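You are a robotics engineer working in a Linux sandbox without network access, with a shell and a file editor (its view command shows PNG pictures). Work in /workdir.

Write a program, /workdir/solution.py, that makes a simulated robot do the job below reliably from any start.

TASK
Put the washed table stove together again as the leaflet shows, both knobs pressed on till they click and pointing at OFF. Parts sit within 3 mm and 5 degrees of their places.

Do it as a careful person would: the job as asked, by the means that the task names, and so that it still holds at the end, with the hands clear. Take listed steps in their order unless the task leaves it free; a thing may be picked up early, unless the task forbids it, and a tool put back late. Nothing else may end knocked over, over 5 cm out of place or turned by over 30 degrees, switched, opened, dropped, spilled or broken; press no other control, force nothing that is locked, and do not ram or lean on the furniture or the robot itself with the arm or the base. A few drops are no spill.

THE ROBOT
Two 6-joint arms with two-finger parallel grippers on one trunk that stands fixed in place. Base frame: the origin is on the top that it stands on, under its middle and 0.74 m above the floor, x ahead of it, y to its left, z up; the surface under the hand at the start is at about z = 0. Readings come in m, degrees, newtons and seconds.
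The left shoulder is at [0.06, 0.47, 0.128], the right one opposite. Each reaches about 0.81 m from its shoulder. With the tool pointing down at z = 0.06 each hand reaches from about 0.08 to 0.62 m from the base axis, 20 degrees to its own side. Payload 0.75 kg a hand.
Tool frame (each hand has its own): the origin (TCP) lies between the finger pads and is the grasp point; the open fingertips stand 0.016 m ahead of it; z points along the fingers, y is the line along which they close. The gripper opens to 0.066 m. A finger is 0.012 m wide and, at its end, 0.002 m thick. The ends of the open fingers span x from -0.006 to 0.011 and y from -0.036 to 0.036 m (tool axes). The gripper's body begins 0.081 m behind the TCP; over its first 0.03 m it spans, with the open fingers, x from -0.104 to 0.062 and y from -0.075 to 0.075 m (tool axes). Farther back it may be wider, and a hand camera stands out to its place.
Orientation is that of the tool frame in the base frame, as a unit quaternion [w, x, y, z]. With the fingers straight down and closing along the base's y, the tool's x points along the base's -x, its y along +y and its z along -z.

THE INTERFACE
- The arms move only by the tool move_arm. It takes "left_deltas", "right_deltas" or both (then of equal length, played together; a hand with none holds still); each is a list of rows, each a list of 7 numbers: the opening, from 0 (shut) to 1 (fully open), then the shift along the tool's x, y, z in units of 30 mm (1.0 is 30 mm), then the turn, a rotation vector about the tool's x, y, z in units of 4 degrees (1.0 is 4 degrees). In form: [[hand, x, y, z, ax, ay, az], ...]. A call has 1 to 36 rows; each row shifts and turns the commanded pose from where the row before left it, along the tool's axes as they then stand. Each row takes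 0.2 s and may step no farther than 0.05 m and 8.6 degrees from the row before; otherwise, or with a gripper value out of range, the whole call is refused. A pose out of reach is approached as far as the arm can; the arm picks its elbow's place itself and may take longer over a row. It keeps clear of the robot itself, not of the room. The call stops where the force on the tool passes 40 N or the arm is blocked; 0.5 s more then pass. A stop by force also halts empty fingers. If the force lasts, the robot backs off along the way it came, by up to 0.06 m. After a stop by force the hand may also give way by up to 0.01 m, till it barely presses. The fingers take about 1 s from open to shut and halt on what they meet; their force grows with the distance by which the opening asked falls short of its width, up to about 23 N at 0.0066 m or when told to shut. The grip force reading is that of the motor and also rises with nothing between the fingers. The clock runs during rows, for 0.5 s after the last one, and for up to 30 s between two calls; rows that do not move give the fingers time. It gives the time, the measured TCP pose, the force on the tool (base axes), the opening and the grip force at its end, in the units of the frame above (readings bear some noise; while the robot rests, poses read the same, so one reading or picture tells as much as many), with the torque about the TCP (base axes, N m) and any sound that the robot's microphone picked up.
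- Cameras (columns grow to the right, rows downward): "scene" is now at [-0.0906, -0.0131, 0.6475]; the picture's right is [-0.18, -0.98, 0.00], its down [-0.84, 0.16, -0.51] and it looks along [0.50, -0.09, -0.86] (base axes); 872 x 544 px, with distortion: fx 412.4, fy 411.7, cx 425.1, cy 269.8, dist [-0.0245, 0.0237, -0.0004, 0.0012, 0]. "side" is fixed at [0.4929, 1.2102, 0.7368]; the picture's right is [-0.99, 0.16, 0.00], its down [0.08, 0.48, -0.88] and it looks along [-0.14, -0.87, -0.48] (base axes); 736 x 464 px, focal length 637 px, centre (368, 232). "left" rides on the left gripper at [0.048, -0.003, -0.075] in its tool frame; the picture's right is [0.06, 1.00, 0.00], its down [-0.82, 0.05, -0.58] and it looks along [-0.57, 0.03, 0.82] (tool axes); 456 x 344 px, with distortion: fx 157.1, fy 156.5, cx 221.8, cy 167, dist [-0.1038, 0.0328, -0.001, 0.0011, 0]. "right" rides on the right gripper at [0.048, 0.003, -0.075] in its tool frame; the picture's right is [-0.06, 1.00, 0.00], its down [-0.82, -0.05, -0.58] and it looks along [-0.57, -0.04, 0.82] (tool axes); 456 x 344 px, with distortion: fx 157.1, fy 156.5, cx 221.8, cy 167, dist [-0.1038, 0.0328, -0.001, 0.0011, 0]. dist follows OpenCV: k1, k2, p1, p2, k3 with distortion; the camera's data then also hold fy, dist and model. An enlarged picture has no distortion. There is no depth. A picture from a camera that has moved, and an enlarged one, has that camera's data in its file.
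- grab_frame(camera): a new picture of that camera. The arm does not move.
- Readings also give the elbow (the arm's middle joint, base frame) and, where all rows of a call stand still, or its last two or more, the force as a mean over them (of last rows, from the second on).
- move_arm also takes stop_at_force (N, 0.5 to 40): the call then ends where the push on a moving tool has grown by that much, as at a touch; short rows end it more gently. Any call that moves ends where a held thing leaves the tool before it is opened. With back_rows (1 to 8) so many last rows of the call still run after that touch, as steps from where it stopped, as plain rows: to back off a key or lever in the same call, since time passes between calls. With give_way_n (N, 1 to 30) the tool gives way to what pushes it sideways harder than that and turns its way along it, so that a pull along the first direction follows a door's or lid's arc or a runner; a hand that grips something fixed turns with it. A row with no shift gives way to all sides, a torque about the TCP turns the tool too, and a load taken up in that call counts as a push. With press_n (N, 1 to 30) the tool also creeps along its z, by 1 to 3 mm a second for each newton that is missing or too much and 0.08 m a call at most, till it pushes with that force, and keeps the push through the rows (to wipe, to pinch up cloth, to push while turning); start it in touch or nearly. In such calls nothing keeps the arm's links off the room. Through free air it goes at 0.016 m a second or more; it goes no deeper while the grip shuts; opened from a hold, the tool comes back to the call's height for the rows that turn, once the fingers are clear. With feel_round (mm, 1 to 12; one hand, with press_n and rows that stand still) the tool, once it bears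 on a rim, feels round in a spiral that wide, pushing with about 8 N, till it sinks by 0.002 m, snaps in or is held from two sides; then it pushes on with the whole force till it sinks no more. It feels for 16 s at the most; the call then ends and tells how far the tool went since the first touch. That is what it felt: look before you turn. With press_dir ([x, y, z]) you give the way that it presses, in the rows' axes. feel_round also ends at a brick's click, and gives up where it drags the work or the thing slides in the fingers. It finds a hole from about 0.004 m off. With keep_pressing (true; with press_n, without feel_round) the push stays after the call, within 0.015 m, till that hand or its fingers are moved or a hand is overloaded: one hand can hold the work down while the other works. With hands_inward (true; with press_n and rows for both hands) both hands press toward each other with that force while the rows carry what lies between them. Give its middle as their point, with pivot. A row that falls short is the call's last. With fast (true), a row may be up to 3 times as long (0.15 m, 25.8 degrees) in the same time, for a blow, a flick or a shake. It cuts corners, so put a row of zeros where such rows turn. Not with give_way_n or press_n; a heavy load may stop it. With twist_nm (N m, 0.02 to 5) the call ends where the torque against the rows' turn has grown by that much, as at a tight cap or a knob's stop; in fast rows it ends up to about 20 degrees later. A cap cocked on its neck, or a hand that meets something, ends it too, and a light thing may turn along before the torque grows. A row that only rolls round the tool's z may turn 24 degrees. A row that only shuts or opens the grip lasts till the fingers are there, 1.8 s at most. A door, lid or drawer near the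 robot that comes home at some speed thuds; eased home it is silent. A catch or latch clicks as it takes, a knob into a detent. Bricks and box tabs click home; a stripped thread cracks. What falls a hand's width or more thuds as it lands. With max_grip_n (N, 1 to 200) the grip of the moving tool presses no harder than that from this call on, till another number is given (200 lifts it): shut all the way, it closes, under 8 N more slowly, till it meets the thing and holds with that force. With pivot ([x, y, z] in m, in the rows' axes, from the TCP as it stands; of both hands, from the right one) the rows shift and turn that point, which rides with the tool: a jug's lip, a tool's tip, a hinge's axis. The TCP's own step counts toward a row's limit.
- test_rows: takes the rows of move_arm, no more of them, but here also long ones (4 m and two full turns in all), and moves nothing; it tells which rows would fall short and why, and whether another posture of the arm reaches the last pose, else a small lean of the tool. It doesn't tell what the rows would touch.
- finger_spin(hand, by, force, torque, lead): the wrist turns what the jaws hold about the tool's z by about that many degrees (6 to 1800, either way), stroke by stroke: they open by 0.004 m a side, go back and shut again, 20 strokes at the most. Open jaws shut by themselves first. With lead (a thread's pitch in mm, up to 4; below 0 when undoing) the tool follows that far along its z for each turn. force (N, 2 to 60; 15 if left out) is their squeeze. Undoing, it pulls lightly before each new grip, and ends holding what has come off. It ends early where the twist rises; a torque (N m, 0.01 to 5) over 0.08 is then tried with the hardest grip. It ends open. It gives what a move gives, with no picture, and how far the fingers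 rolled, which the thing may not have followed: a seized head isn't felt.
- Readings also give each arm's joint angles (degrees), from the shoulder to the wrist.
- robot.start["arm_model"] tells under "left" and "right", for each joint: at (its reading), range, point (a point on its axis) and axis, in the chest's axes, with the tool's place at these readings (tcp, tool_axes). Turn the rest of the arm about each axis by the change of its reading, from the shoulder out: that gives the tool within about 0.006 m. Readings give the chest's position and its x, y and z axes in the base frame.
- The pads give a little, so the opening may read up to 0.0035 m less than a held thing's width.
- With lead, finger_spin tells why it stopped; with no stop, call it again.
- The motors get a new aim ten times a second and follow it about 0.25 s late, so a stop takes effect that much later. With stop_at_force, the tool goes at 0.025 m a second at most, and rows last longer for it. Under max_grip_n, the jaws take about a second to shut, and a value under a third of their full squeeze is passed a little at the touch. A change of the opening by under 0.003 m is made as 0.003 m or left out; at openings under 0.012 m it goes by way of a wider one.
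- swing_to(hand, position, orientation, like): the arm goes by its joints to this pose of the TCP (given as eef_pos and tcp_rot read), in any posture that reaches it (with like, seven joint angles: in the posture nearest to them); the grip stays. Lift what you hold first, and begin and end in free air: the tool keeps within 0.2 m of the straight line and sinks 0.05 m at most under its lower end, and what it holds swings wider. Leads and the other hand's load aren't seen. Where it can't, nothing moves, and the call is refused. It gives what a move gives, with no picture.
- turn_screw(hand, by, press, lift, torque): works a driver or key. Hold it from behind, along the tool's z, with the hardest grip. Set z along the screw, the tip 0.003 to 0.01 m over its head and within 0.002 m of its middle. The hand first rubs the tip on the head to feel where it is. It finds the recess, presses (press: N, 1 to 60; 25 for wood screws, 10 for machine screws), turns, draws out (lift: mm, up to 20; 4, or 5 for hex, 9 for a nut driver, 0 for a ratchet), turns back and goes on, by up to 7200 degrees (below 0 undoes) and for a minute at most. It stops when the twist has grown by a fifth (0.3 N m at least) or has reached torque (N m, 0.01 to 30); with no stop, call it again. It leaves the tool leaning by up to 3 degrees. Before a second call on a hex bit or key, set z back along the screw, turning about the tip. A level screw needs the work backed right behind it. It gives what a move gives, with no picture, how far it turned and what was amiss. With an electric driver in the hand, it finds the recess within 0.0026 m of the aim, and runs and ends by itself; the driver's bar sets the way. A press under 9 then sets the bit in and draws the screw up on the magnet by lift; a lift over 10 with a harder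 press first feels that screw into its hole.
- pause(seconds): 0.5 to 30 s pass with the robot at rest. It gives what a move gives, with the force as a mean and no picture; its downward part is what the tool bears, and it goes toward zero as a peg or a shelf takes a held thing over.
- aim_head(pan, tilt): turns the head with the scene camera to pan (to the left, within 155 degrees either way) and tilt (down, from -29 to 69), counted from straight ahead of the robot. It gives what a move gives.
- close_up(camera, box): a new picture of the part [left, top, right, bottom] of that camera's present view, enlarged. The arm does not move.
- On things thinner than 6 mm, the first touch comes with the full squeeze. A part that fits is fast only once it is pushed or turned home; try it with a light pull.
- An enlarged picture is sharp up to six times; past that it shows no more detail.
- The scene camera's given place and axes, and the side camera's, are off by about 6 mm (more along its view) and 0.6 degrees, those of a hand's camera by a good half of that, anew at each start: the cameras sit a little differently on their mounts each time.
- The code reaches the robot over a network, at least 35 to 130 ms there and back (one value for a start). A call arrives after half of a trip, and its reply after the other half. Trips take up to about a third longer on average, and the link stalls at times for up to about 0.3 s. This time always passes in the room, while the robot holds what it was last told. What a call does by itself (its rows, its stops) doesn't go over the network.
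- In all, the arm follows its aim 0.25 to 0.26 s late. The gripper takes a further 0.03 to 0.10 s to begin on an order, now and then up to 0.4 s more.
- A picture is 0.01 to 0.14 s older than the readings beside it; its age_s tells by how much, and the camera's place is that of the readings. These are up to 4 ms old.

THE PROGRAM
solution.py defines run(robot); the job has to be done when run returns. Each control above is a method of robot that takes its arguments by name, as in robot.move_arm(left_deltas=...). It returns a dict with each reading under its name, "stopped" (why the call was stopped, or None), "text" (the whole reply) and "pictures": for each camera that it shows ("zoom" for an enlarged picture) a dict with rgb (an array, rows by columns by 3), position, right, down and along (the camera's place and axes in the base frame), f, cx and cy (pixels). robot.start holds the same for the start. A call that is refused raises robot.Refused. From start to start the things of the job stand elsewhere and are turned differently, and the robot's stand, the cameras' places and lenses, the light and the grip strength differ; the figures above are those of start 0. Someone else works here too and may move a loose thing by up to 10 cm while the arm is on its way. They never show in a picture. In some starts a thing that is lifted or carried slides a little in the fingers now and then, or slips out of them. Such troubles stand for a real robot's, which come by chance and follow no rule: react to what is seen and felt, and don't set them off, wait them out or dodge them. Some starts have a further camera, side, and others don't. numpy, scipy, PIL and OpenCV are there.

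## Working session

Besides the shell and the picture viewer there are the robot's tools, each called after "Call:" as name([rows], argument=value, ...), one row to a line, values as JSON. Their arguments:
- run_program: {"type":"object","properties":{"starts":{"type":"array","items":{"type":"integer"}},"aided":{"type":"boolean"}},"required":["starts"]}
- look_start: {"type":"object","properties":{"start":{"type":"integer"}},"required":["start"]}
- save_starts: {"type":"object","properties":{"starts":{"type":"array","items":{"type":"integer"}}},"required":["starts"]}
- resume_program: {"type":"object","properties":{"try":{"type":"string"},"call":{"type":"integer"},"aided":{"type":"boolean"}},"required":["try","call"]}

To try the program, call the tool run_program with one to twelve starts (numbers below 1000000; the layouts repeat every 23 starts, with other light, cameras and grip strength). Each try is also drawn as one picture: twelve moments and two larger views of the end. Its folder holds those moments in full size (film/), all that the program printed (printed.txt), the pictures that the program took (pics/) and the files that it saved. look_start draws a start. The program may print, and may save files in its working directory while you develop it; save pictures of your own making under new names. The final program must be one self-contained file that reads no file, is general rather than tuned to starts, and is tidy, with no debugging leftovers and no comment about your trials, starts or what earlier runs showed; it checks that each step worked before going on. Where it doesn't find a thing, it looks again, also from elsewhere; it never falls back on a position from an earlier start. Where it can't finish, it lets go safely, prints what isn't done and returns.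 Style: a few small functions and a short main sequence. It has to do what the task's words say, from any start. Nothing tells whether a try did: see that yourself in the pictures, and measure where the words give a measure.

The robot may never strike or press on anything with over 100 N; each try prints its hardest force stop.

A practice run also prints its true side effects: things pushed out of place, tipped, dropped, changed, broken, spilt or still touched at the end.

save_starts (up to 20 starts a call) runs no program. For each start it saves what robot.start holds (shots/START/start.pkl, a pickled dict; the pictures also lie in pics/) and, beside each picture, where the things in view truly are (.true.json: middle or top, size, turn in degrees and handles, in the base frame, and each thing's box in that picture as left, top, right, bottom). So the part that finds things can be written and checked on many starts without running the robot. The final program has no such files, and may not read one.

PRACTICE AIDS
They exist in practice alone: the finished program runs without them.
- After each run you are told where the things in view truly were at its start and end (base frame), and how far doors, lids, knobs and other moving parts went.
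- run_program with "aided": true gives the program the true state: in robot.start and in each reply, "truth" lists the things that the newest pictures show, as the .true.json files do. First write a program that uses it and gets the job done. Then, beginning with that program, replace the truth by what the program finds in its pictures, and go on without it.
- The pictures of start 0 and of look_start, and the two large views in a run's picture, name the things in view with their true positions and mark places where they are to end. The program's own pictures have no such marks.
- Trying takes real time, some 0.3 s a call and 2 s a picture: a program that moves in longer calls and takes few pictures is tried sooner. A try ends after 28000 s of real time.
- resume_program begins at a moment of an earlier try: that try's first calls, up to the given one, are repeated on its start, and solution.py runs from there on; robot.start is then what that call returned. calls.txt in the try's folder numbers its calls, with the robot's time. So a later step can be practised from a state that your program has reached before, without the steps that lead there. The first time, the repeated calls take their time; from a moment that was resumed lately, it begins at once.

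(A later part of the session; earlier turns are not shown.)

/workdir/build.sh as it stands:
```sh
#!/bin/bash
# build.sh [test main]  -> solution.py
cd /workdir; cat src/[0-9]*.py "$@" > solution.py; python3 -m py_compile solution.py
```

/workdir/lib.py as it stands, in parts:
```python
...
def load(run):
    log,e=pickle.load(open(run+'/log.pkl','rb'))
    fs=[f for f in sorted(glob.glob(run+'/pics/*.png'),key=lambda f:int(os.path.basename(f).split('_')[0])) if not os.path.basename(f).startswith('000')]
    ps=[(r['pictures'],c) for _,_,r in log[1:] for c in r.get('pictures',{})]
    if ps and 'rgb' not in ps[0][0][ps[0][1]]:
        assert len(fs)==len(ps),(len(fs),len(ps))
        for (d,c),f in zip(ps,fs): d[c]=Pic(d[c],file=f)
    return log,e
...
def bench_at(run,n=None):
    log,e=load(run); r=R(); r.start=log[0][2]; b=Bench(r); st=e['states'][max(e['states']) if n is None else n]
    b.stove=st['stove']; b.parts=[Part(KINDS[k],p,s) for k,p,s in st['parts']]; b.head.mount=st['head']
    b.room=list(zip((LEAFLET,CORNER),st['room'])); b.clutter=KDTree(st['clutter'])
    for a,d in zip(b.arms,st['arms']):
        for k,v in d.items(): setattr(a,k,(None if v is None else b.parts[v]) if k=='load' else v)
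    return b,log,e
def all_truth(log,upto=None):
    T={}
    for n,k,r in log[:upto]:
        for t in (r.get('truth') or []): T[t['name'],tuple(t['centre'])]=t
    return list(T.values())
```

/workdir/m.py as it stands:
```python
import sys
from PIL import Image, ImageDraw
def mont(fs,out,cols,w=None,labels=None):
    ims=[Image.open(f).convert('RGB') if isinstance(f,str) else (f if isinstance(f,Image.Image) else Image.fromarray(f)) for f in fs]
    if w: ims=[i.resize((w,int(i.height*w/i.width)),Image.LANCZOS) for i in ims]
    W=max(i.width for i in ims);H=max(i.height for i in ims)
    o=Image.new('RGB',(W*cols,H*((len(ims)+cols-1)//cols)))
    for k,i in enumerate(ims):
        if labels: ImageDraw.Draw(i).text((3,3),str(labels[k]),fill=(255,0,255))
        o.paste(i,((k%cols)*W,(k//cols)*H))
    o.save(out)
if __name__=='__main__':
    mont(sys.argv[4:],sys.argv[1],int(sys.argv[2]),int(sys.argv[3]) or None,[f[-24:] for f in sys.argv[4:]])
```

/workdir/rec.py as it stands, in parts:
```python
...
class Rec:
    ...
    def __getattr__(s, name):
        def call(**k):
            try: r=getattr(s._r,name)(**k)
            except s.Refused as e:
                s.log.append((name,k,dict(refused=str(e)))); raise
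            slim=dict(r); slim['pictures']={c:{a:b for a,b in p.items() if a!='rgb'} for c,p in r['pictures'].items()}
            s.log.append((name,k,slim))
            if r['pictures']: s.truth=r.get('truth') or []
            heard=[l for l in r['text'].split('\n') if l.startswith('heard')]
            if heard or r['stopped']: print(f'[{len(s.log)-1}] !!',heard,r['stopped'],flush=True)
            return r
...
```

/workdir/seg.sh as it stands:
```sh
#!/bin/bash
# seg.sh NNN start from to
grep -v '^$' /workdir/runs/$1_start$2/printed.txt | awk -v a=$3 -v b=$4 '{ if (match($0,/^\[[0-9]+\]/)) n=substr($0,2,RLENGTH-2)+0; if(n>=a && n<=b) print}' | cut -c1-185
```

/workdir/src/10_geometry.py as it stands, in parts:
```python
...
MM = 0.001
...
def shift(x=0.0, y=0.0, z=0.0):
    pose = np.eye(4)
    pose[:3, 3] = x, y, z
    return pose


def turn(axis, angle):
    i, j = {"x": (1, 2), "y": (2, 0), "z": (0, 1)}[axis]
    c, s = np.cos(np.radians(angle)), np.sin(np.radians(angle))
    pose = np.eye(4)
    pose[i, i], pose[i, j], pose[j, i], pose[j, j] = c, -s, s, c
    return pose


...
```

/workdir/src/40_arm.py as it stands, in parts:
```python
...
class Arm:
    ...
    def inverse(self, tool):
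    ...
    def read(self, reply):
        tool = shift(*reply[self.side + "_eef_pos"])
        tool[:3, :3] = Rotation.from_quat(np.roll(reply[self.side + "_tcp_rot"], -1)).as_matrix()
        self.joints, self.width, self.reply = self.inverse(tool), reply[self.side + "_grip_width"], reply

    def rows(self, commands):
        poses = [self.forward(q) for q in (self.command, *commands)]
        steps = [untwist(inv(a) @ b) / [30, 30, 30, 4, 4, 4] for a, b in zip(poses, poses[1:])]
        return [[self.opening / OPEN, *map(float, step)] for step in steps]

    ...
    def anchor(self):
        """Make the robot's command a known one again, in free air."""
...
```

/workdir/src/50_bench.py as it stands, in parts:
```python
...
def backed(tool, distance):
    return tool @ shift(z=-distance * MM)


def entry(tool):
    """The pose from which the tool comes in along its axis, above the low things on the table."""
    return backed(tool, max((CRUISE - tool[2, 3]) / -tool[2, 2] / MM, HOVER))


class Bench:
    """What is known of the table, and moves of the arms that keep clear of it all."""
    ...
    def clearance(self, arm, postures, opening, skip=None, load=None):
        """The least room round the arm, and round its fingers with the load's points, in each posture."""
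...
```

```bash
cd /workdir && cat > a36.py <<'E'
exec(open('/workdir/lib.py').read())
for run in [os.path.dirname(p) for p in sorted(glob.glob('runs/01[56]_start*/log.pkl'))]:
    log,e=pickle.load(open(run+'/log.pkl','rb')); out=[]
    for t in e['track']:
        pass
    T={t['n']:t for t in e['track']}
    for n,(name,k,r) in enumerate(log):
        if name!='move_arm': continue
        side='left' if 'left_deltas' in k else 'right'; rows=k[side+'_deltas']
        if len(rows)==3 and rows[0][0]==0 and not np.abs(np.array(rows)[:,1:]).max()>1e-6 and n+1 in T and T[n+1]['load'] and n-1 in T and not T[n-1]['load']:
            kind=T[n+1]['load']
            if 'cap' not in kind: continue
            m=n+1
            while m in range(len(log)) and not log[m][2].get('stopped') and (m not in T or T[m]['load']): m+=1
            slip=m<len(log) and log[m][2].get('stopped')
            q=Rotation.from_quat(np.roll(r[side+'_tcp_rot'],-1)).as_matrix()
            out.append(f"{kind[:5]} {side[0]} lean {np.degrees(np.arccos(-q[2,2])):.0f} w {r[side+'_grip_width']*1000:.1f}>{log[n+1][2][side+'_grip_width']*1000:.1f} F {r[side+'_gripper_force']:.0f}>{log[n+1][2][side+'_gripper_force']:.0f}"+(f' SLIP@{m-n}' if slip else ''))
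    print(run[5:],' | '.join(out[:5]))
E
python3 a36.py; ./seg.sh 016 36 254 290; ./seg.sh 016 39 358 480 | grep -v "  see .* 0\.[0-4]"; ./seg.sh 016 46 208 240
```

```text
015_start29 large l lean 16 w 58.9>58.9 F 22>22 | large r lean 1 w 59.3>59.3 F 22>21 | small r lean 16 w 45.2>45.2 F 22>22
015_start30 large l lean 2 w 58.6>58.6 F 33>33 | small r lean 0 w 45.0>45.0 F 33>33
015_start31 large l lean 30 w 58.5>58.5 F 22>22 | small r lean 16 w 44.5>44.5 F 22>21
015_start32 large l lean 0 w 59.0>59.0 F 33>33 | small r lean 4 w 45.1>45.1 F 33>33
016_start33 large l lean 18 w 58.6>58.6 F 33>33 | small r lean 12 w 44.8>44.8 F 33>33
016_start34 
016_start35 large l lean 28 w 58.8>58.8 F 33>33 SLIP@4
016_start36 large l lean 4 w 59.3>0.0 F 26>21 SLIP@1 | large l lean 4 w 59.3>59.3 F 26>26
016_start37 
016_start38 large l lean 1 w 58.7>58.7 F 31>33 | small r lean 12 w 44.7>44.7 F 32>32 SLIP@3 | small r lean 12 w 44.0>44.0 F 32>31
016_start39 large l lean 19 w 58.6>0.0 F 33>25 SLIP@1 | large l lean 19 w 58.6>58.6 F 33>34
016_start40 large l lean 3 w 59.3>59.3 F 33>32 | small r lean 4 w 44.5>44.5 F 33>33
016_start41 large l lean 16 w 58.8>58.8 F 25>25 | small r lean 14 w 45.1>45.1 F 25>25
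016_start42 large l lean 16 w 58.4>58.4 F 33>33 | small r lean 29 w 44.9>44.9 F 32>33
016_start46 
016_start47 large l lean 13 w 58.3>58.3 F 32>32
[254] !! [] stopped in row 6 (left hand): the held thing left the tool; the commanded pose is now the measured one
Looking again: the left arm was held up (stopped in row 6 (left hand): the held thing left the tool; the commanded pose is now the measured one).
[267]   fit stove 0.96 628 [ 0.2 -0.4 -0.0  0.0  0.0 -0.0] at [326 -44   0] -88.1
[358] !! [] stopped in row 4 (left hand): the held thing left the tool; the commanded pose is now the measured one
Looking again: the left arm was held up (stopped in row 4 (left hand): the held thing left the tool; the commanded pose is now the measured one).
[371]   fit stove 0.94 613 [ 0.1 -0.7 -0.1  0.0 -0.0  0.0] at [348 -99   0] -90.1
[439] SURVEY missing [] corner [ 770.0 -690.0] cpu 36
[439] ==== large flame cap left cost 1.5 grasp 1 seat 0 from [ 351.0  330.0    0.0] cpu 0.4
[442]   approach large flame cap 0.98*/0.98 [-0.4  1.1  0.4 -0.1 -0.1 -0.0] at [ 351  331    0] err [-1.4  0.7  0.5] tilt 0.2/0 
[444]   approach large flame cap 0.93*/0.93 [-0.2 -0.7 -0.2 -0.1  0.0  0.0] at [ 350  330    0] err [-1.6  0.1  0.3] tilt 0.2/0 
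[447]     move 1 [ 0.4  0.3 -0.1] F [ 0.9 -0.3  5.1] w 65.9
[450]   hold large flame cap 0.86*/0.88/0.86 [ 0.1  0.5  0.2 -0.1 -0.1  0.0] at [ 352  331   26] err [-1.7  1.3  0.6] tilt 0.7/0 
[453]   hold large flame cap 0.74*/0.67/0.62 [-0.1 -0.0  0.1  0.0 -0.0 -0.0] at [ 377    5  137] err [ 0.4  0.4  0.3] tilt 0.1/1 
[455]   fit stove 0.77 182 [-0.5  0.1 -0.0 -0.1  0.1 -0.0] at [348 -99   0] -90.2
[457]   hold large flame cap 0.65*/0.53/0.57 [-0.1  0.0  0.1 -0.0  0.0  0.0] at [392  -6  99] err [-0.3  0.4  0.7] tilt 0.4/1 
[459]     move 4 [ 0.6  0.9  0.1] F [ 10.3 -16.4   0.3] w 58.6
[460]     move 2 [ 0.3  0.7 -0.8] F [-3.7  7.0  1.1] w 58.6
[461]     move 2 [ 1.2 -0.1  2.6] F [ 0.3 -0.6  7.3] w 58.6
[462]     move 1 [ 0.7  0.8  0.4] F [  9.4 -12.8  -1.6] w 58.6
[465]   rest large flame cap 0.67*/0.67/0.41 [-0.2  1.4  0.2 -0.1 -0.3 -0.0] at [392  -5  87] err [-0.4  1.3  0.2] tilt 0.1/0 
[467] ==== small flame cap right cost 2.5 grasp 4 seat 0 from [ 179.0 -591.0    0.0] cpu 0.4
[470]   approach small flame cap 0.94*/0.41 [ 2.5 -2.7  0.6 -0.0  0.0  0.0] at [ 182 -593    1] err [ 1.6 -1.4  0.7] tilt 0.1/0 
[472]   approach small flame cap 0.96*/0.96 [ 0.1 -0.1 -0.1 -0.0  0.0  0.0] at [ 182 -593    1] err [ 1.7 -1.5  0.6] tilt 0.1/0 
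[475]     move 9 [-4.5  4.1 43.9] F [ 1.4  1.3  4.4] w 65.9
Looking again: the fingers missed the small flame cap.
[208]   hold large burner crown 0.64*/0.65/0.65 [ 0.0  0.0 -0.0  0.0 -0.0  0.0] at [359 -80  86] err [ 1.1  1.7 -0.4] tilt 0.5/1 
[210]     move 1 [-0.7  0.2 -0.4] F [ 1.7 -3.8  3.0] w 55.0
[211]     move 2 [-0.1 -0.2 -0.1] F [ 1.8 -4.6  2.7] w 55.0
[212]     move 2 [ 0.2 -0.2  0.8] F [-0.2 -1.4  3.5] w 55.0
[213]     move 3 [ 0.3 -0.5  1.8] F [-0.8 -0.8  4.8] w 55.0
[214]     move 1 [-0.6  0.7  1.0] F [  3.9 -12.2  -4.5] w 55.0
[217]   rest large burner crown 0.78*/0.78/0.78 [ 1.1 -1.0 -1.0 -0.1  0.0  0.0] at [358 -81  69] err [-0.6  0.6 -0.7] tilt 0.2/0 
[219] ==== small burner crown right cost 1.2 grasp 4 seat 0 from [ 169.0 -560.0   -0.0] cpu 0.5
[222]   approach small burner crown 0.83*/0.83 [ 3.3  0.9 -0.4  0.0 -0.0  0.0] at [ 172 -559   -1] err [ 3.9  2.7 -0.7] tilt 0.0/0 
[224]   approach small burner crown 0.85*/0.85 [-0.8 -0.1  0.1  0.1 -0.1 -0.0] at [ 171 -559   -1] err [ 3.0  2.6 -0.5] tilt 0.1/0 
[227]     move 4 [ 4.3 -0.1 17.3] F [ 0.6 -1.5 -0.8] w 62.2
Looking again: the fingers missed the small burner crown.
```

```bash
cd /workdir && ./seg.sh 016 38 284 380 | grep -v "  see .* 0\.[0-4]"; cat > a37.py <<'E'
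exec(open('/workdir/lib.py').read())
for run,n in [('015_start31',132),('016_start35',355),('016_start36',254),('016_start38',284),('016_start39',358)]:
    log,e=pickle.load(open('runs/'+run+'/log.pkl','rb')); k,r=log[n][1:]; side='left' if 'left_deltas' in k else 'right'
    t=[t for t in e['track'] if t['n']==n][0]; kind=t['load']
    m=max(i for i in range(n) if log[i][0]=='move_arm' and log[i][2][side+'_grip_width']>log[n-1][2][side+'_grip_width']+.003)
    print(run,kind,'rows',len(k[side+'_deltas']),'grip at t',log[m+1][2]['time'],'before',log[n-1][2]['time'],np.array(log[n-1][2][side+'_eef_pos'])*1000,'stop',r['time'],np.array(r[side+'_eef_pos'])*1000,[l for l in r['text'].split('\n') if 'heard' in l])
    for T in all_truth(log[:n+90]):
        if T['name']==kind and T['centre'][2]<.02: print('    ',np.array(T['centre'])*1000,T['tilt'],T['yaw'])
E
python3 a37.py
```

```text
[284] !! [] stopped in row 6 (right hand): the held thing left the tool; the commanded pose is now the measured one
Looking again: the right arm was held up (stopped in row 6 (right hand): the held thing left the tool; the commanded pose is now the measured one).
[297]   fit stove 0.96 624 [ 0.3 -0.4 -0.0  0.0  0.0  0.0] at [289 -54   0] -90.2
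[357] SURVEY missing [] corner [ 720.0 -640.0] cpu 38
[357] ==== small flame cap right cost 2.0 grasp 4 seat 0 from [ 439.0 -570.0    0.0] cpu 0.4
[360]   approach small flame cap 0.92*/0.94 [ 3.4  5.0  0.3 -0.0  0.0  0.0] at [ 442 -565    0] err [ 4.2  4.4  0.4] tilt 0.2/180 
[362]   approach small flame cap 0.96*/0.96 [-0.9 -0.5  0.6  0.0 -0.0 -0.0] at [ 441 -565    1] err [ 3.3  3.9  1.0] tilt 0.2/180 
[365]     move 1 [-0.4  0.5 -1.3] F [-4.4  0.7  2.4] w 65.5
[368]   hold small flame cap 0.91*/0.91/0.91 [ 0.4  0.5  0.3 -0.1 -0.1 -0.0] at [ 441 -566   25] err [ 4.1  4.0  0.2] tilt 0.3/179 
[371]   hold small flame cap 0.89*/0.89/0.89 [ 0.0 -0.0  0.1  0.0  0.0  0.0] at [ 338 -133  141] err [ 1.9  1.9  2.3] tilt 0.1/180 
[373]   fit stove 0.96 307 [-0.8  1.1  0.5  0.1  0.1  0.0] at [290 -53   0] -90.2
[375]   hold small flame cap 0.89*/0.89/0.91 [-0.0 -0.0  0.2  0.0  0.0  0.0] at [ 332 -147  101] err [ 1.4  1.4  2.8] tilt 0.2/180 
[377]     move 2 [-0.1  0.1  1.9] F [ 2.4  4.1  9.7] w 44.0
[378]     move 3 [ 0.1  0.3  5.4] F [  4.1   4.7  14.6] w 44.0
[378]   blocked small flame cap [ 0.1  0.3  6.4]
[380]     move 2 [ 0.5  0.5  2.0] F [  6.7   7.8  11.5] w 44.0
015_start31 drip dish rows 7 grip at t 186.7 before 186.7 [ 176.9  206.7   19.6] stop 189.1 [ 178.3  209.7   56.5] []
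     [ 232.0  243.0    7.0] 0 -94.0
     [ 212.0 -367.0    7.0] 0 123.0
     [ 232.0  244.0    8.0] 1 -94.0
     [ 231.0  246.0    7.0] 0 -93.0
016_start35 large flame cap rows 20 grip at t 519.5 before 523.8 [ 487.1  396.2  128.7] stop 526.5 [ 508.4  201.4  147.8] []
     [ 548.0  380.0    5.0] 0 62.0
     [ 549.0  379.0    5.0] 0 62.0
     [ 572.0  211.0    6.0] 178 33.0
016_start36 large flame cap rows 6 grip at t 372.7 before 372.7 [ 494.0  431.0   18.7] stop 375.0 [ 494.4  432.6   46.3] []
     [ 491.0  431.0    5.0] 0 31.0
     [ 490.0  430.0    5.0] 0 31.0
     [ 490.0  429.0    5.0] 0 31.0Traceback (most recent call last):
  File "/workdir/a37.py", line 5, in <module>
    m=max(i for i in range(n) if log[i][0]=='move_arm' and log[i][2][side+'_grip_width']>log[n-1][2][side+'_grip_width']+.003)
  File "/workdir/a37.py", line 5, in <genexpr>
    m=max(i for i in range(n) if log[i][0]=='move_arm' and log[i][2][side+'_grip_width']>log[n-1][2][side+'_grip_width']+.003)
                                                                                         ~~~~~~~~~~~^^^^^^^^^^^^^^^^^^^^
KeyError: 'right_grip_width'
```

```bash
cd /workdir && cat > a38.py <<'E'
exec(open('/workdir/lib.py').read())
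ims=[];L=[]
for run,ns in [('016_start35',[437,519]),('016_start38',[360,362,368,275])]:
    log,e=load('runs/'+run)
    for n in ns: ims.append(log[n][2]['pictures']['zoom']['rgb']); L.append(n)
mont(ims,'v/a.png',3,500,L)
for run,n in [('016_start38',284),('016_start39',358)]:
    log,e=pickle.load(open('runs/'+run+'/log.pkl','rb')); k,r=log[n][1:]; side='left' if 'left_deltas' in k else 'right'
    print(run,len(k[side+'_deltas']),log[n-1][2]['time'],np.array(log[n-1][2][side+'_eef_pos'])*1000,r['time'],np.array(r[side+'_eef_pos'])*1000); print(r['text'][:600])
E
python3 a38.py; ls runs/016_start35/film | head -20
```

```text
00_0s.png
01_46s.png
02_104s.png
03_173s.png
04_281s.png
05_401s.png
06_624s.png
07_826s.png
08_1041s.png
09_1283s.png
10_1500s.png
11_1790s.pngTraceback (most recent call last):
  File "/workdir/a38.py", line 9, in <module>
    print(run,len(k[side+'_deltas']),log[n-1][2]['time'],np.array(log[n-1][2][side+'_eef_pos'])*1000,r['time'],np.array(r[side+'_eef_pos'])*1000); print(r['text'][:600])
                                     ~~~~~~~~~~~^^^^^^^^
KeyError: 'time'
```

View /workdir/v/a.png

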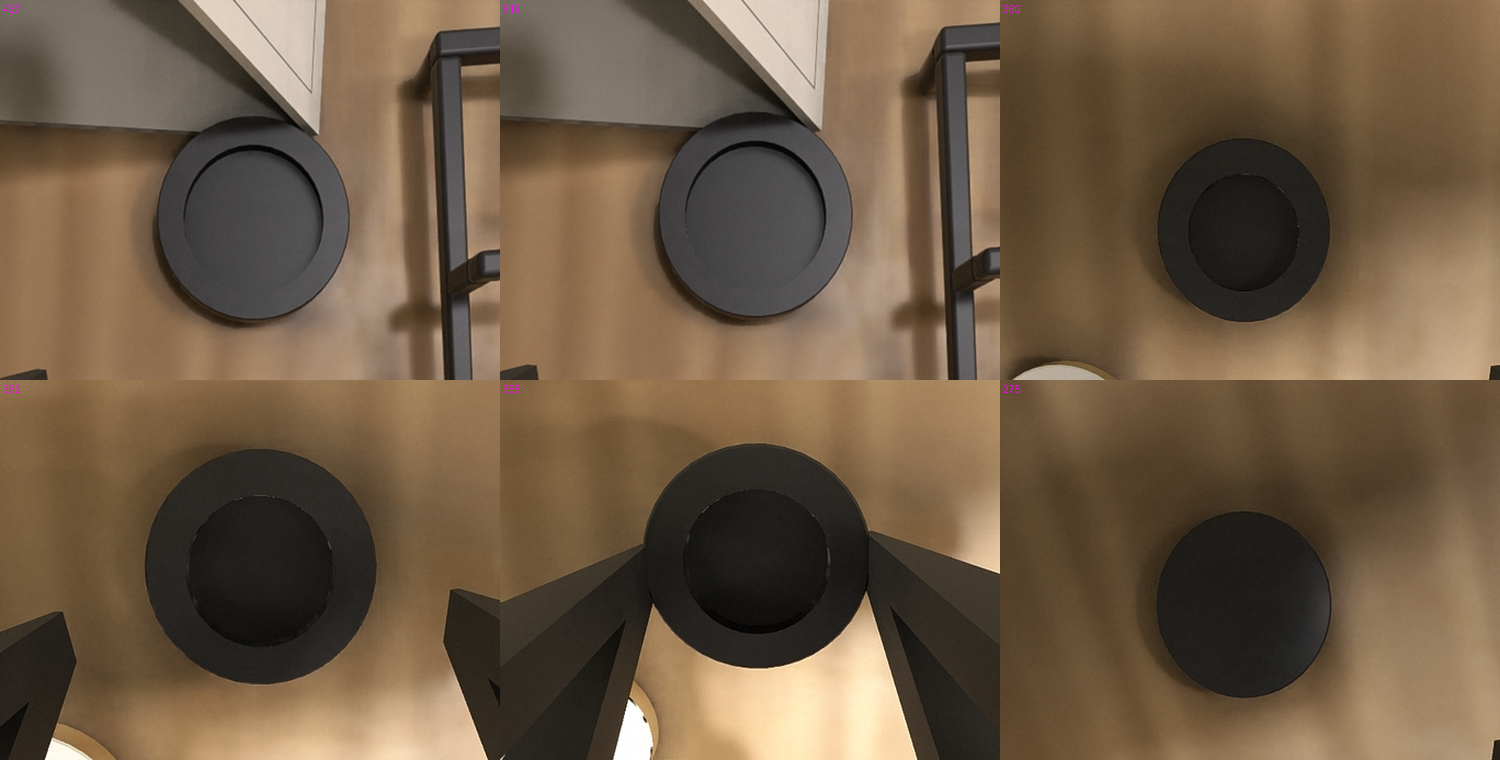

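```bash
cd /workdir && cat > a39.py <<'E'
exec(open('/workdir/lib.py').read())
for s in (34,36,37,47,39,46):
    log,e=pickle.load(open(f'runs/016_start{s}/log.pkl','rb')); txt=open(f'runs/016_start{s}/printed.txt').read().split('\n')
    import re
    n=0
    for l in txt:
        m=re.match(r'\[(\d+)\]',l)
        if m: n=int(m.group(1))
        if 'cannot go' in l or 'fingers missed' in l: break
    print('#',s,n,l)
    for t in e['track']:
        if n-3<=t['n']<=n+5: print('  ',t['n'],t['side'],t['load'],'goal',t['goal'],'q',t['q'],np.array(log[t['n']][2][t['side']+'_eef_pos'])*1000)
    if s in (39,46): print(log[n][2]['text'][:300]); print(log[0][2]['arm_model']['right'] if s==39 else '')
E
python3 a39.py | cut -c1-600; ./seg.sh 016 34 160 200;./seg.sh 016 47 262 290
```

```text
# 34 183 Looking again: the right arm cannot go there.
   180 right drip dish goal [ 56.0  46.9  48.6 -11.5 108.5  24.2] q [ 56.0  46.9  48.6 -11.7 108.6  24.1] [358.7 -95.6  82.2]
   181 right drip dish goal [ 56.0  47.1  49.1 -11.5 107.9  24.3] q [ 56.0  47.1  49.3 -11.6 108.0  24.3] [358.1 -95.8  77.2]
   182 right drip dish goal [ 56.0  47.2  49.6 -11.4 107.3  24.4] q [ 56.1  47.0  49.4 -11.7 107.7  24.5] [358.4 -95.5  76.6]
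   183 right drip dish goal [ 56.0  47.1  49.3 -11.4 107.7  24.3] q [ 56.1  47.1  49.2 -11.7 107.7  24.4] [358.6 -95.0  76.8]
   188 left None goal [-14.0 -15.7  80.6   2.0 114.7  -9.4] q [-14.0 -15.7  80.4   2.0 114.8  -9.4] [ 303.6  415.7  361.6]
# 36 359 Looking again: the left arm cannot go there.
   356 left large flame cap goal [-55.4  37.6  57.3   4.8  86.1   3.1] q [-55.4  37.5  57.3   4.8  86.1   3.2] [ 372.0   46.3  105.4]
   358 left None goal [-55.4  37.5  46.6   4.7  96.7   3.2] q [-55.6  37.3  46.2   4.9  97.0   3.4] [ 371.2   46.0  164.7]
# 37 186 Looking again: the right arm cannot go there.
   183 right drip dish goal [ 50.0  36.2  66.4 -14.1  96.2  56.5] q [ 50.1  36.4  66.2 -14.3  96.3  56.6] [ 390.1 -151.8   85.8]
   185 right None goal [ 51.2  39.6  50.8 -14.3 108.2  55.3] q [ 51.2  39.5  50.9 -14.4 108.1  55.2] [ 393.8 -130.5  136.2]
   190 left None goal [-12.8 -17.8  82.7  -1.5 112.8 -10.7] q [-13.0 -17.9  82.7  -1.5 112.7 -10.7] [ 297.8  410.4  360.0]
# 47 274 Looking again: the left arm cannot go there.
   271 left large flame cap goal [-43.2  35.8  61.1 -11.0  91.5 -59.7] q [-43.2  35.9  60.8 -11.1  91.9 -59.6] [ 393.1  104.4  107.0]
   273 left None goal [-41.9  37.8  47.4 -11.2 103.4 -61.0] q [-41.9  37.7  47.1 -11.2 103.8 -60.8] [ 406.4  108.3  161.5]
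# 39 475 Looking again: the fingers missed the small flame cap.
   473 right None goal [-26.3 -17.1 151.7 -18.0  51.9 -55.6] q [-25.3 -21.7 149.0 -15.9  59.0 -57.3] [ 189.8 -583.2   53.9]
   474 right None goal [-26.8 -15.9 152.3 -18.5  50.2 -55.3] q [-24.7 -24.0 148.7 -16.0  63.0 -56.7] [ 181.4 -580.0   63.3]
   475 right None goal [-27.0 -15.3 152.5 -18.8  49.3 -55.1] q [-25.7 -23.3 148.1 -16.4  63.4 -56.2] [ 180.7 -584.1   64.2]
   480 left None goal [-13.3 -18.3  82.7  -1.0 111.7 -11.7] q [-13.3 -18.3  82.5  -0.9 111.7 -11.9] [ 299.9  410.1  362.9]
time: 697.1
left_eef_pos: [0.2997, 0.4116, 0.3615]
left_tcp_rot: [0.031, 0.017, 0.999, -0.015]
left_ft_force: [5.1, -0.7, 3.0]
left_torque: [0.02, -0.14, 0.01]
left_grip_width: 0.0659
left_gripper_force: 0.0
left_joint angles: [12.9, -18.3, 0.0, 82.8, 1.0, 111.7, 11.3]
left_elbow: [0.0239, 0.4782, 0
{'at': [26.4, -19.24, 0.0, 91.8, -0.01, 108.06, 26.35], 'range': [[-175.0, 175.0], [-104.0, 70.0], [0.0, 0.0], [2.0, 178.0], [-175.0, 175.0], [-105.0, 126.0], [-175.0, 175.0]], 'point': [[0.06, -0.47, -0.048], [0.06, -0.47, 0.0], [0.06, -0.47, 0.0], [0.0218, -0.4889, 0.3029], [0.1927, -0.4041, 0.3628], [0.2782, -0.3617, 0.3928], [0.2772, -0.3622, 0.2881]], 'axis': [[0.0, 0.0, 1.0], [-0.4446, 0.8957, 0.0], [0.0, 0.0, 0.0], [-0.4446, 0.8957, 0.0], [0.8546, 0.4242, 0.2996], [-0.4445, 0.8958, -0.0002], [-0.0097, -0.005, -0.9999]], 'slides': [False, False, False, False, False, False, False], 'tcp':
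# 46 227 Looking again: the fingers missed the small burner crown.
   225 right None goal [-29.2 -16.2 149.5  -6.8  60.2 -25.7] q [-29.1 -17.6 148.2  -6.3  62.5 -26.0] [ 181.4 -560.0   43.1]
   226 right None goal [-29.4 -15.3 150.2  -7.0  58.6 -25.6] q [-29.1 -17.6 148.2  -6.4  62.4 -26.0] [ 181.2 -560.0   43.0]
   227 right None goal [-29.5 -14.9 150.6  -7.1  57.7 -25.6] q [-29.1 -17.3 148.2  -6.4  62.7 -26.0] [ 180.1 -559.4   42.5]
   232 left None goal [-13.5 -17.3  82.3  -0.2 113.3 -14.7] q [-13.6 -17.5  82.2  -0.1 113.4 -14.8] [ 298.1  412.1  360.7]
time: 346.1
left_eef_pos: [0.2957, 0.4124, 0.3598]
left_tcp_rot: [0.012, -0.01, 1.0, -0.004]
left_ft_force: [4.9, -1.7, 3.1]
left_torque: [0.02, -0.16, 0.01]
left_grip_width: 0.066
left_gripper_force: 0.0
left_joint angles: [13.6, -17.6, 0.0, 82.4, 0.2, 113.8, 14.8]
left_elbow: [0.0271, 0.478, 0.432

[160]   approach drip dish 0.90*/0.90 [-0.7  0.6  0.7  0.0  0.0 -0.0] at [ 214 -456    1] err [-1.5  1.6  0.8] tilt 0.1/0 
[162]   approach drip dish 0.84*/0.84 [-0.3 -0.2 -0.2  0.0  0.0  0.0] at [ 213 -457    1] err [-1.7  1.4  0.6] tilt 0.1/0 
[165]     move 1 [ 0.0 -0.5 -0.4] F [ 0.0  0.7  3.8] w 14.1
[168]   hold drip dish 0.28/0.30/0.80* [-0.1 -1.7  0.6 -4.8 -9.2  3.8] at [ 213 -458   32] err [-2.2  1.1  1.5] tilt 11.0/11 
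[171]   hold drip dish 0.17/0.24/0.84* [-4.3  0.1 -0.7  4.2 -7.5  4.7] at [ 387 -123  113] err [-0.3  0.3  0.7] tilt 9.5/10 
[173]   fit stove 0.86 160 [ 0.4  0.0  0.4 -0.1 -0.3  0.1] at [ 297 -103    0] 174.9
[175]   hold drip dish 0.83*/0.83/0.84 [ 0.1  0.1 -0.1  0.1 -0.1  0.1] at [ 386 -154   85] err [-0.6  1.1  0.6] tilt 0.1/0 
[177]     move 3 [ 0.1 -0.6 -0.2] F [ 4.2  5.2  4.1] w 3.2
[178]     move 2 [ 0.0 -0.8  0.1] F [-3.3 -3.5  1.7] w 3.2
[179]     move 2 [ 0.4 -0.4 -0.0] F [-1.8 -3.6  1.4] w 3.2
[180]     move 2 [ 0.4 -0.5  0.9] F [ 2.6  3.8  3.1] w 3.2
[181]     move 3 [-0.2 -0.7 -0.3] F [-3.5 -4.7  0.9] w 3.0
[182]     move 2 [ 0.1 -0.5  2.8] F [  8.9  14.4  12.0] w 3.0
[183]     move 1 [ 0.3  0.0  0.5] F [-11.9 -16.7  -1.5] w 3.0
Looking again: the right arm cannot go there.
Looking again: the right arm cannot go there.
Looking again: the right arm cannot go there.
Looking again: the right arm cannot go there.
Looking again: the right arm cannot go there.
Looking again: the right arm cannot go there.
Looking again: the right arm cannot go there.
Looking again: the right arm cannot go there.
Looking again: the right arm cannot go there.
Looking again: the right arm cannot go there.
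Looking again: the right arm cannot go there.
Stopped: the drip dish could not be put on. Not put on: drip dish, large burner crown, small burner crown, large flame cap, small flame cap, pan stand, knob bezel, stove knob
[262]   hold large flame cap 0.85*/0.85/0.85 [-0.1 -0.0  0.1 -0.0 -0.0 -0.0] at [ 399  108  139] err [ 0.6  0.3  0.7] tilt 0.3/0 
[264]   fit stove 0.96 211 [ 0.6  0.1 -0.0 -0.1  0.2 -0.1] at [ 344   10    0] -90.1
[266]   hold large flame cap 0.95*/0.96/0.95 [-0.0 -0.0  0.2 -0.0  0.0 -0.0] at [ 388  103  101] err [ 0.3 -0.3  0.3] tilt 0.2/0 
[268]     move 2 [-0.2 -0.6 -0.8] F [-3.3  2.1  1.7] w 58.3
[269]     move 2 [-0.6  0.1 -0.6] F [ 0.6 -0.8  2.2] w 58.3
[270]     move 2 [-0.2 -0.2  2.6] F [ 9.7 -7.4 10.9] w 58.3
[271]     move 1 [-0.4 -0.3  1.0] F [-11.1  11.3  -3.0] w 58.3
[274]   rest large flame cap 0.98*/0.98/1.00 [-0.2 -0.3  0.0  0.0  0.0  0.0] at [ 387  103   87] err [-0.1  0.1  0.2] tilt 0.2/0 
Looking again: the left arm cannot go there.
Looking again: the left arm cannot go there.
Looking again: the left arm cannot go there.
Looking again: the left arm cannot go there.
Looking again: the left arm cannot go there.
Looking again: the left arm cannot go there.
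Looking again: the left arm cannot go there.
Looking again: the left arm cannot go there.
Looking again: the left arm cannot go there.
Looking again: the left arm cannot go there.
Looking again: the left arm cannot go there.
Looking again: the left arm cannot go there.
Stopped: the large flame cap could not be put on. Not put on: small flame cap, pan stand, knob bezel, stove knob
[286] END real 910 cpu 61
```

```bash
cd /workdir && cat > t8.py <<'E'
def main(robot):
    bench=Bench(robot); arm=bench.arms[1]; arm.anchor(); out=[]
    for bearing in (-30,40):
      for r in (0.11,0.13,0.15,0.17,0.19,0.22):
        for lean,yaw in [(l,y) for l in (0,15,28,-15,-28) for y in (0,90,180)]:
            c,s=np.cos(np.radians(bearing)),np.sin(np.radians(bearing))
            tool=shift(0.06+r*c,-0.47+r*s,0.006)@turn('z',bearing+yaw)@turn('y',180-lean)@shift(x=-3.2*MM,z=-12*MM)
            q=arm.inverse(tool)
            if abs(q[5])>170: tool=tool@turn('z',-12*np.sign(q[5])); q=arm.inverse(tool)
            if bearing==40 and yaw: continue
            e=arm.inverse(entry(tool)); mid=(e+arm.command)/2
            rep=robot.test_rows(right_deltas=arm.rows([mid,e,arm.inverse(backed(tool,30)),q]))
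            out.append((bearing,r,lean,yaw,q,rep['text']))
    pickle.dump(out,open('tests.pkl','wb')); print(rep.keys())
E
./build.sh rec.py trace.py t8.py; sed -i "s/slim=dict(r); slim\['pictures'\]={c:{a:b for a,b in p.items() if a!='rgb'} for c,p in r\['pictures'\].items()}/r.setdefault('pictures',{}); r.setdefault('stopped',None); slim=dict(r); slim['pictures']={c:{a:b for a,b in p.items() if a!='rgb'} for c,p in r['pictures'].items()}/" rec.py; ./build.sh rec.py trace.py t8.py
```

```text
(no output)
```

Call:
run_program(starts=[46], aided=true)

```text
start 46: the program ran to its end; ended at 7 s after 121 calls; force stops 0; side effects: none; picture: runs/017_start46/film.png
truly, at the start (base frame, m): table stove middle [0.265, -0.057, 0.04], turned -178.0 degrees; drip dish middle [0.188, 0.198, 0.007], turned 62.0 degrees; large burner crown middle [0.131, 0.33, 0.011], turned 66.0 degrees; large flame cap middle [0.36, 0.395, 0.005], turned 48.0 degrees; pan stand middle [0.384, 0.191, 0.025], turned 179.0 degrees; knob bezel middle [0.61, 0.339, 0.004], turned 116.0 degrees; drip dish middle [0.163, -0.324, 0.007], turned 29.0 degrees; small burner crown middle [0.168, -0.562, 0.011], turned -59.0 degrees; small flame cap middle [0.557, -0.406, 0.005], turned 155.0 degrees; pan stand middle [0.405, -0.405, 0.025], turned -116.0 degrees; knob bezel middle [0.422, -0.555, 0.004], turned 28.0 degrees; stove knob middle [0.563, 0.209, 0.014], turned 26.0 degrees; stove knob middle [0.493, -0.623, 0.014], turned 168.0 degrees; lamp lens middle [0.469, 0.505, 0.038], turned -90.0 degrees; thumb nut middle [0.299, 0.465, 0.009], turned -90.0 degrees; thumb nut middle [0.239, 0.465, 0.009], turned -90.0 degrees
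truly, at the end (base frame, m): table stove middle [0.265, -0.057, 0.04], turned -178.0 degrees; drip dish middle [0.188, 0.198, 0.007], turned 62.0 degrees; large burner crown middle [0.131, 0.33, 0.011], turned 66.0 degrees; large flame cap middle [0.36, 0.395, 0.005], turned 48.0 degrees; pan stand middle [0.384, 0.191, 0.025], turned 179.0 degrees; knob bezel middle [0.61, 0.339, 0.004], turned 116.0 degrees; drip dish middle [0.163, -0.324, 0.007], turned 29.0 degrees; small burner crown middle [0.168, -0.562, 0.011], turned -59.0 degrees; small flame cap middle [0.557, -0.406, 0.005], turned 155.0 degrees; pan stand middle [0.405, -0.405, 0.025], turned -116.0 degrees; knob bezel middle [0.422, -0.555, 0.004], turned 28.0 degrees; stove knob middle [0.563, 0.209, 0.014], turned 26.0 degrees; stove knob middle [0.493, -0.623, 0.014], turned 168.0 degrees; lamp lens middle [0.469, 0.505, 0.038], turned -90.0 degrees; thumb nut middle [0.299, 0.465, 0.009], turned -90.0 degrees; thumb nut middle [0.239, 0.465, 0.009], turned -90.0 degrees
```

```bash
cd /workdir && grep -v '^$' runs/017_start46/printed.txt | tail -3; cat > a40.py <<'E'
exec(open('/workdir/lib.py').read())
T=pickle.load(open('runs/017_start46/tests.pkl','rb'))
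print(T[0][5]); print(T[-1][5])
b,log,e=bench_at('runs/016_start46',106); b.parts=[]; b.clutter=KDTree(np.zeros((0,2))); b.room=[]; arm=b.arms[1]; arm.offsets=np.zeros(6); arm.origin=np.eye(4)
for bear,r,lean,yaw,q,t in T:
    room=b.clearance(arm,[q],.062)[0]*1000
    if room[0]>-12 and q[4]>5: print(bear,r,lean,yaw,np.round(q).astype(int),f'{room[0]:.0f}',t.replace('\n',' ')[:70] if 'short' in t else 'ok')
E
python3 a40.py
```

```text
dict_keys(['stopped', 'text', 'every row is in reach', 'truth', 'pictures'])
[121] END real 31 cpu 1
right hand would fall short: row 3, 4 (row 3: the arm would meet the robot's body; short by 0.057 m and 0.0 degrees; no clear posture reaches the last pose from here)
every row is in reachTraceback (most recent call last):
  File "/workdir/a40.py", line 4, in <module>
    b,log,e=bench_at('runs/016_start46',106); b.parts=[]; b.clutter=KDTree(np.zeros((0,2))); b.room=[]; arm=b.arms[1]; arm.offsets=np.zeros(6); arm.origin=np.eye(4)
            ~~~~~~~~^^^^^^^^^^^^^^^^^^^^^^^^
  File "<string>", line 35, in bench_at
KeyError: 106
```

```bash
cd /workdir && sed -i "s/bench_at('runs\/016_start46',106)/bench_at('runs\/016_start46')/" a40.py && python3 a40.py | sed 's/right hand would fall short: //' | cut -c1-120
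```

```text
row 3, 4 (row 3: the arm would meet the robot's body; short by 0.057 m and 0.0 degrees; no clear posture reaches the las
every row is in reach
-30 0.11 0 0 [-30 -34 164   0  50   0] -7 row 3, 4 (row 3: the arm would meet the r
-30 0.11 28 180 [ -30   -7  149    0   65 -168] 1 row 4 (row 4: the arm would meet the robo
-30 0.11 -15 0 [-30 -18 155   0  57   0] 19 row 3, 4 (row 3: the arm would meet the r
-30 0.11 -28 0 [-30  -5 148   0  65   0] 23 ok
-30 0.13 0 0 [-30 -28 161   0  47   0] 10 row 4 (row 4: the arm would meet the robo
-30 0.13 0 90 [-29 -29 161   0  48 -89] -4 row 3, 4 (row 3: the arm would meet the r
-30 0.13 15 90 [ -52  -24  160   18   51 -124] -4 row 3, 4 (row 3: the arm would meet the r
-30 0.13 28 90 [ -67  -15  158   26   58 -145] -4 row 3, 4 (row 3: the arm would meet the r
-30 0.13 28 180 [ -30   -3  145    0   66 -168] 21 ok
-30 0.13 -15 0 [-30 -13 152   0  57   0] 19 ok
-30 0.13 -15 90 [ -6 -23 160 -18  51 -54] -4 row 3, 4 (row 3: the arm would meet the r
-30 0.13 -28 0 [-30  -2 145   0  65   0] 28 ok
-30 0.13 -28 90 [  8 -13 157 -26  57 -33] -4 row 3, 4 (row 3: the arm would meet the r
-30 0.15 0 0 [-30 -23 157   0  46   0] 10 ok
-30 0.15 0 90 [-29 -24 158   0  46 -89] 10 row 3, 4 (row 3: the arm would meet the r
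-30 0.15 15 0 [-30 -37 167   0  35   0] -6 row 3, 4 (row 3: the arm would meet the r
-30 0.15 15 90 [ -49  -20  157   19   50 -122] 4 row 3, 4 (row 3: the arm would meet the r
-30 0.15 15 180 [ -30  -11  149    0   57 -168] 5 ok
-30 0.15 28 90 [ -63  -12  155   28   57 -143] 4 row 3, 4 (row 3: the arm would meet the r
-30 0.15 28 180 [ -30    0  141    0   67 -168] 28 ok
-30 0.15 -15 0 [-30 -10 148   0  57   0] 28 ok
-30 0.15 -15 90 [ -9 -19 157 -19  49 -56] 5 row 3, 4 (row 3: the arm would meet the r
-30 0.15 -28 0 [-30   1 140   0  66   0] 28 ok
-30 0.15 -28 90 [  4 -10 154 -28  56 -36] 4 row 3, 4 (row 3: the arm would meet the r
-30 0.17 0 0 [-30 -18 154   0  44   0] 28 ok
-30 0.17 0 90 [-29 -19 154   0  45 -89] 11 row 3, 4 (row 3: the arm would meet the r
-30 0.17 15 0 [-30 -30 164   0  32   0] 2 row 4 (row 4: the arm would meet the robo
-30 0.17 15 90 [ -47  -16  154   19   48 -121] 13 row 3, 4 (row 3: the arm would meet the r
-30 0.17 15 180 [ -30   -8  145    0   57 -168] 25 ok
-30 0.17 28 90 [ -60   -9  151   30   56 -141] 15 row 3, 4 (row 3: the arm would meet the r
-30 0.17 28 180 [ -30    3  137    0   68 -168] 28 ok
-30 0.17 -15 0 [-30  -6 144   0  57   0] 28 ok
-30 0.17 -15 90 [-11 -15 153 -19  48 -58] 12 row 3, 4 (row 3: the arm would meet the r
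-30 0.17 -28 0 [-30   4 136   0  67   0] 28 ok
-30 0.17 -28 90 [  1  -7 151 -29  55 -38] 15 row 3, 4 (row 3: the arm would meet the r
-30 0.19 0 0 [-30 -14 150   0  44   0] 28 ok
-30 0.19 0 90 [-29 -15 151   0  44 -89] 28 ok
-30 0.19 0 180 [ -30  -15  151    0   44 -168] 8 ok
-30 0.19 15 0 [-30 -25 160   0  29   0] 17 row 4 (row 4: the arm would meet the robo
-30 0.19 15 90 [ -45  -12  150   20   48 -119] 28 ok
-30 0.19 15 180 [ -30   -4  141    0   58 -168] 28 ok
-30 0.19 28 0 [-30 -33 170   0  15   0] -5 row 3, 4 (row 3: the arm would meet the r
-30 0.19 28 90 [ -57   -6  148   31   55 -139] 28 ok
-30 0.19 28 180 [ -30    6  133    0   69 -168] 28 ok
-30 0.19 -15 0 [-30  -3 140   0  58   0] 28 ok
-30 0.19 -15 90 [-13 -11 150 -20  48 -59] 28 ok
-30 0.19 -28 0 [-30   7 132   0  69   0] 28 ok
-30 0.19 -28 90 [ -2  -5 148 -30  55 -40] 28 ok
-30 0.22 0 0 [-30  -9 145   0  44   0] 28 ok
-30 0.22 0 90 [-29  -9 145   0  44 -89] 28 ok
-30 0.22 0 180 [ -30  -10  146    0   44 -168] 17 ok
-30 0.22 15 0 [-30 -18 155   0  28   0] 28 ok
-30 0.22 15 90 [ -43   -7  144   20   48 -117] 28 ok
-30 0.22 15 180 [-30   1 135   0  59 168] 28 ok
-30 0.22 28 0 [-30 -24 165   0  11   0] 25 row 3, 4 (row 3: the arm would meet the r
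-30 0.22 28 90 [ -54   -1  143   32   55 -136] 28 ok
-30 0.22 28 180 [-30  10 127   0  71 168] 28 ok
-30 0.22 -15 0 [-30   2 134   0  59   0] 28 ok
-30 0.22 -15 90 [-15  -6 144 -20  48 -61] 28 ok
-30 0.22 -15 180 [-30 -19 156   0  27 168] -11 row 4 (row 4: the arm would meet the robo
-30 0.22 -28 0 [-30  11 126   0  71   0] 28 ok
-30 0.22 -28 90 [ -5   0 142 -31  55 -43] 28 ok
40 0.11 0 0 [ 40 -34 164   0  50   0] -7 row 3, 4 (row 3: the arm would meet the r
40 0.11 -15 0 [ 40 -18 155   0  57   0] 19 row 3, 4 (row 3: the arm would meet the r
40 0.11 -28 0 [ 40  -5 148   0  65   0] 23 ok
40 0.13 0 0 [ 40 -28 161   0  47   0] 10 row 4 (row 4: the arm would meet the robo
40 0.13 -15 0 [ 40 -13 152   0  57   0] 19 ok
40 0.13 -28 0 [ 40  -2 145   0  65   0] 28 ok
40 0.15 0 0 [ 40 -23 157   0  46   0] 10 ok
40 0.15 15 0 [ 40 -37 167   0  35   0] -6 row 4 (row 4: the arm would meet the robo
40 0.15 -15 0 [ 40 -10 148   0  57   0] 28 ok
40 0.15 -28 0 [  40    1  140    0   66    0] 28 ok
40 0.17 0 0 [ 40 -18 154   0  44   0] 28 ok
40 0.17 15 0 [ 40 -30 164   0  32   0] 2 row 4 (row 4: the arm would meet the robo
40 0.17 -15 0 [ 40  -6 144   0  57   0] 28 ok
40 0.17 -28 0 [  40    4  136    0   67    0] 28 ok
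40 0.19 0 0 [ 40 -14 150   0  44   0] 28 ok
40 0.19 15 0 [ 40 -25 160   0  29   0] 17 row 4 (row 4: the arm would meet the robo
40 0.19 28 0 [ 40 -33 170   0  15   0] -5 row 3, 4 (row 3: the arm would meet the r
40 0.19 -15 0 [ 40  -3 140   0  58   0] 28 ok
40 0.19 -28 0 [  40    7  132    0   69    0] 22 ok
40 0.22 0 0 [ 40  -9 145   0  44   0] 28 ok
40 0.22 15 0 [ 40 -18 155   0  28   0] 28 ok
40 0.22 28 0 [ 40 -24 165   0  11   0] 25 row 4 (row 4: the arm would meet the robo
40 0.22 -15 0 [  40    2  134    0   59    0] 25 ok
40 0.22 -28 0 [  40   11  126    0   71    0] 4 ok
```

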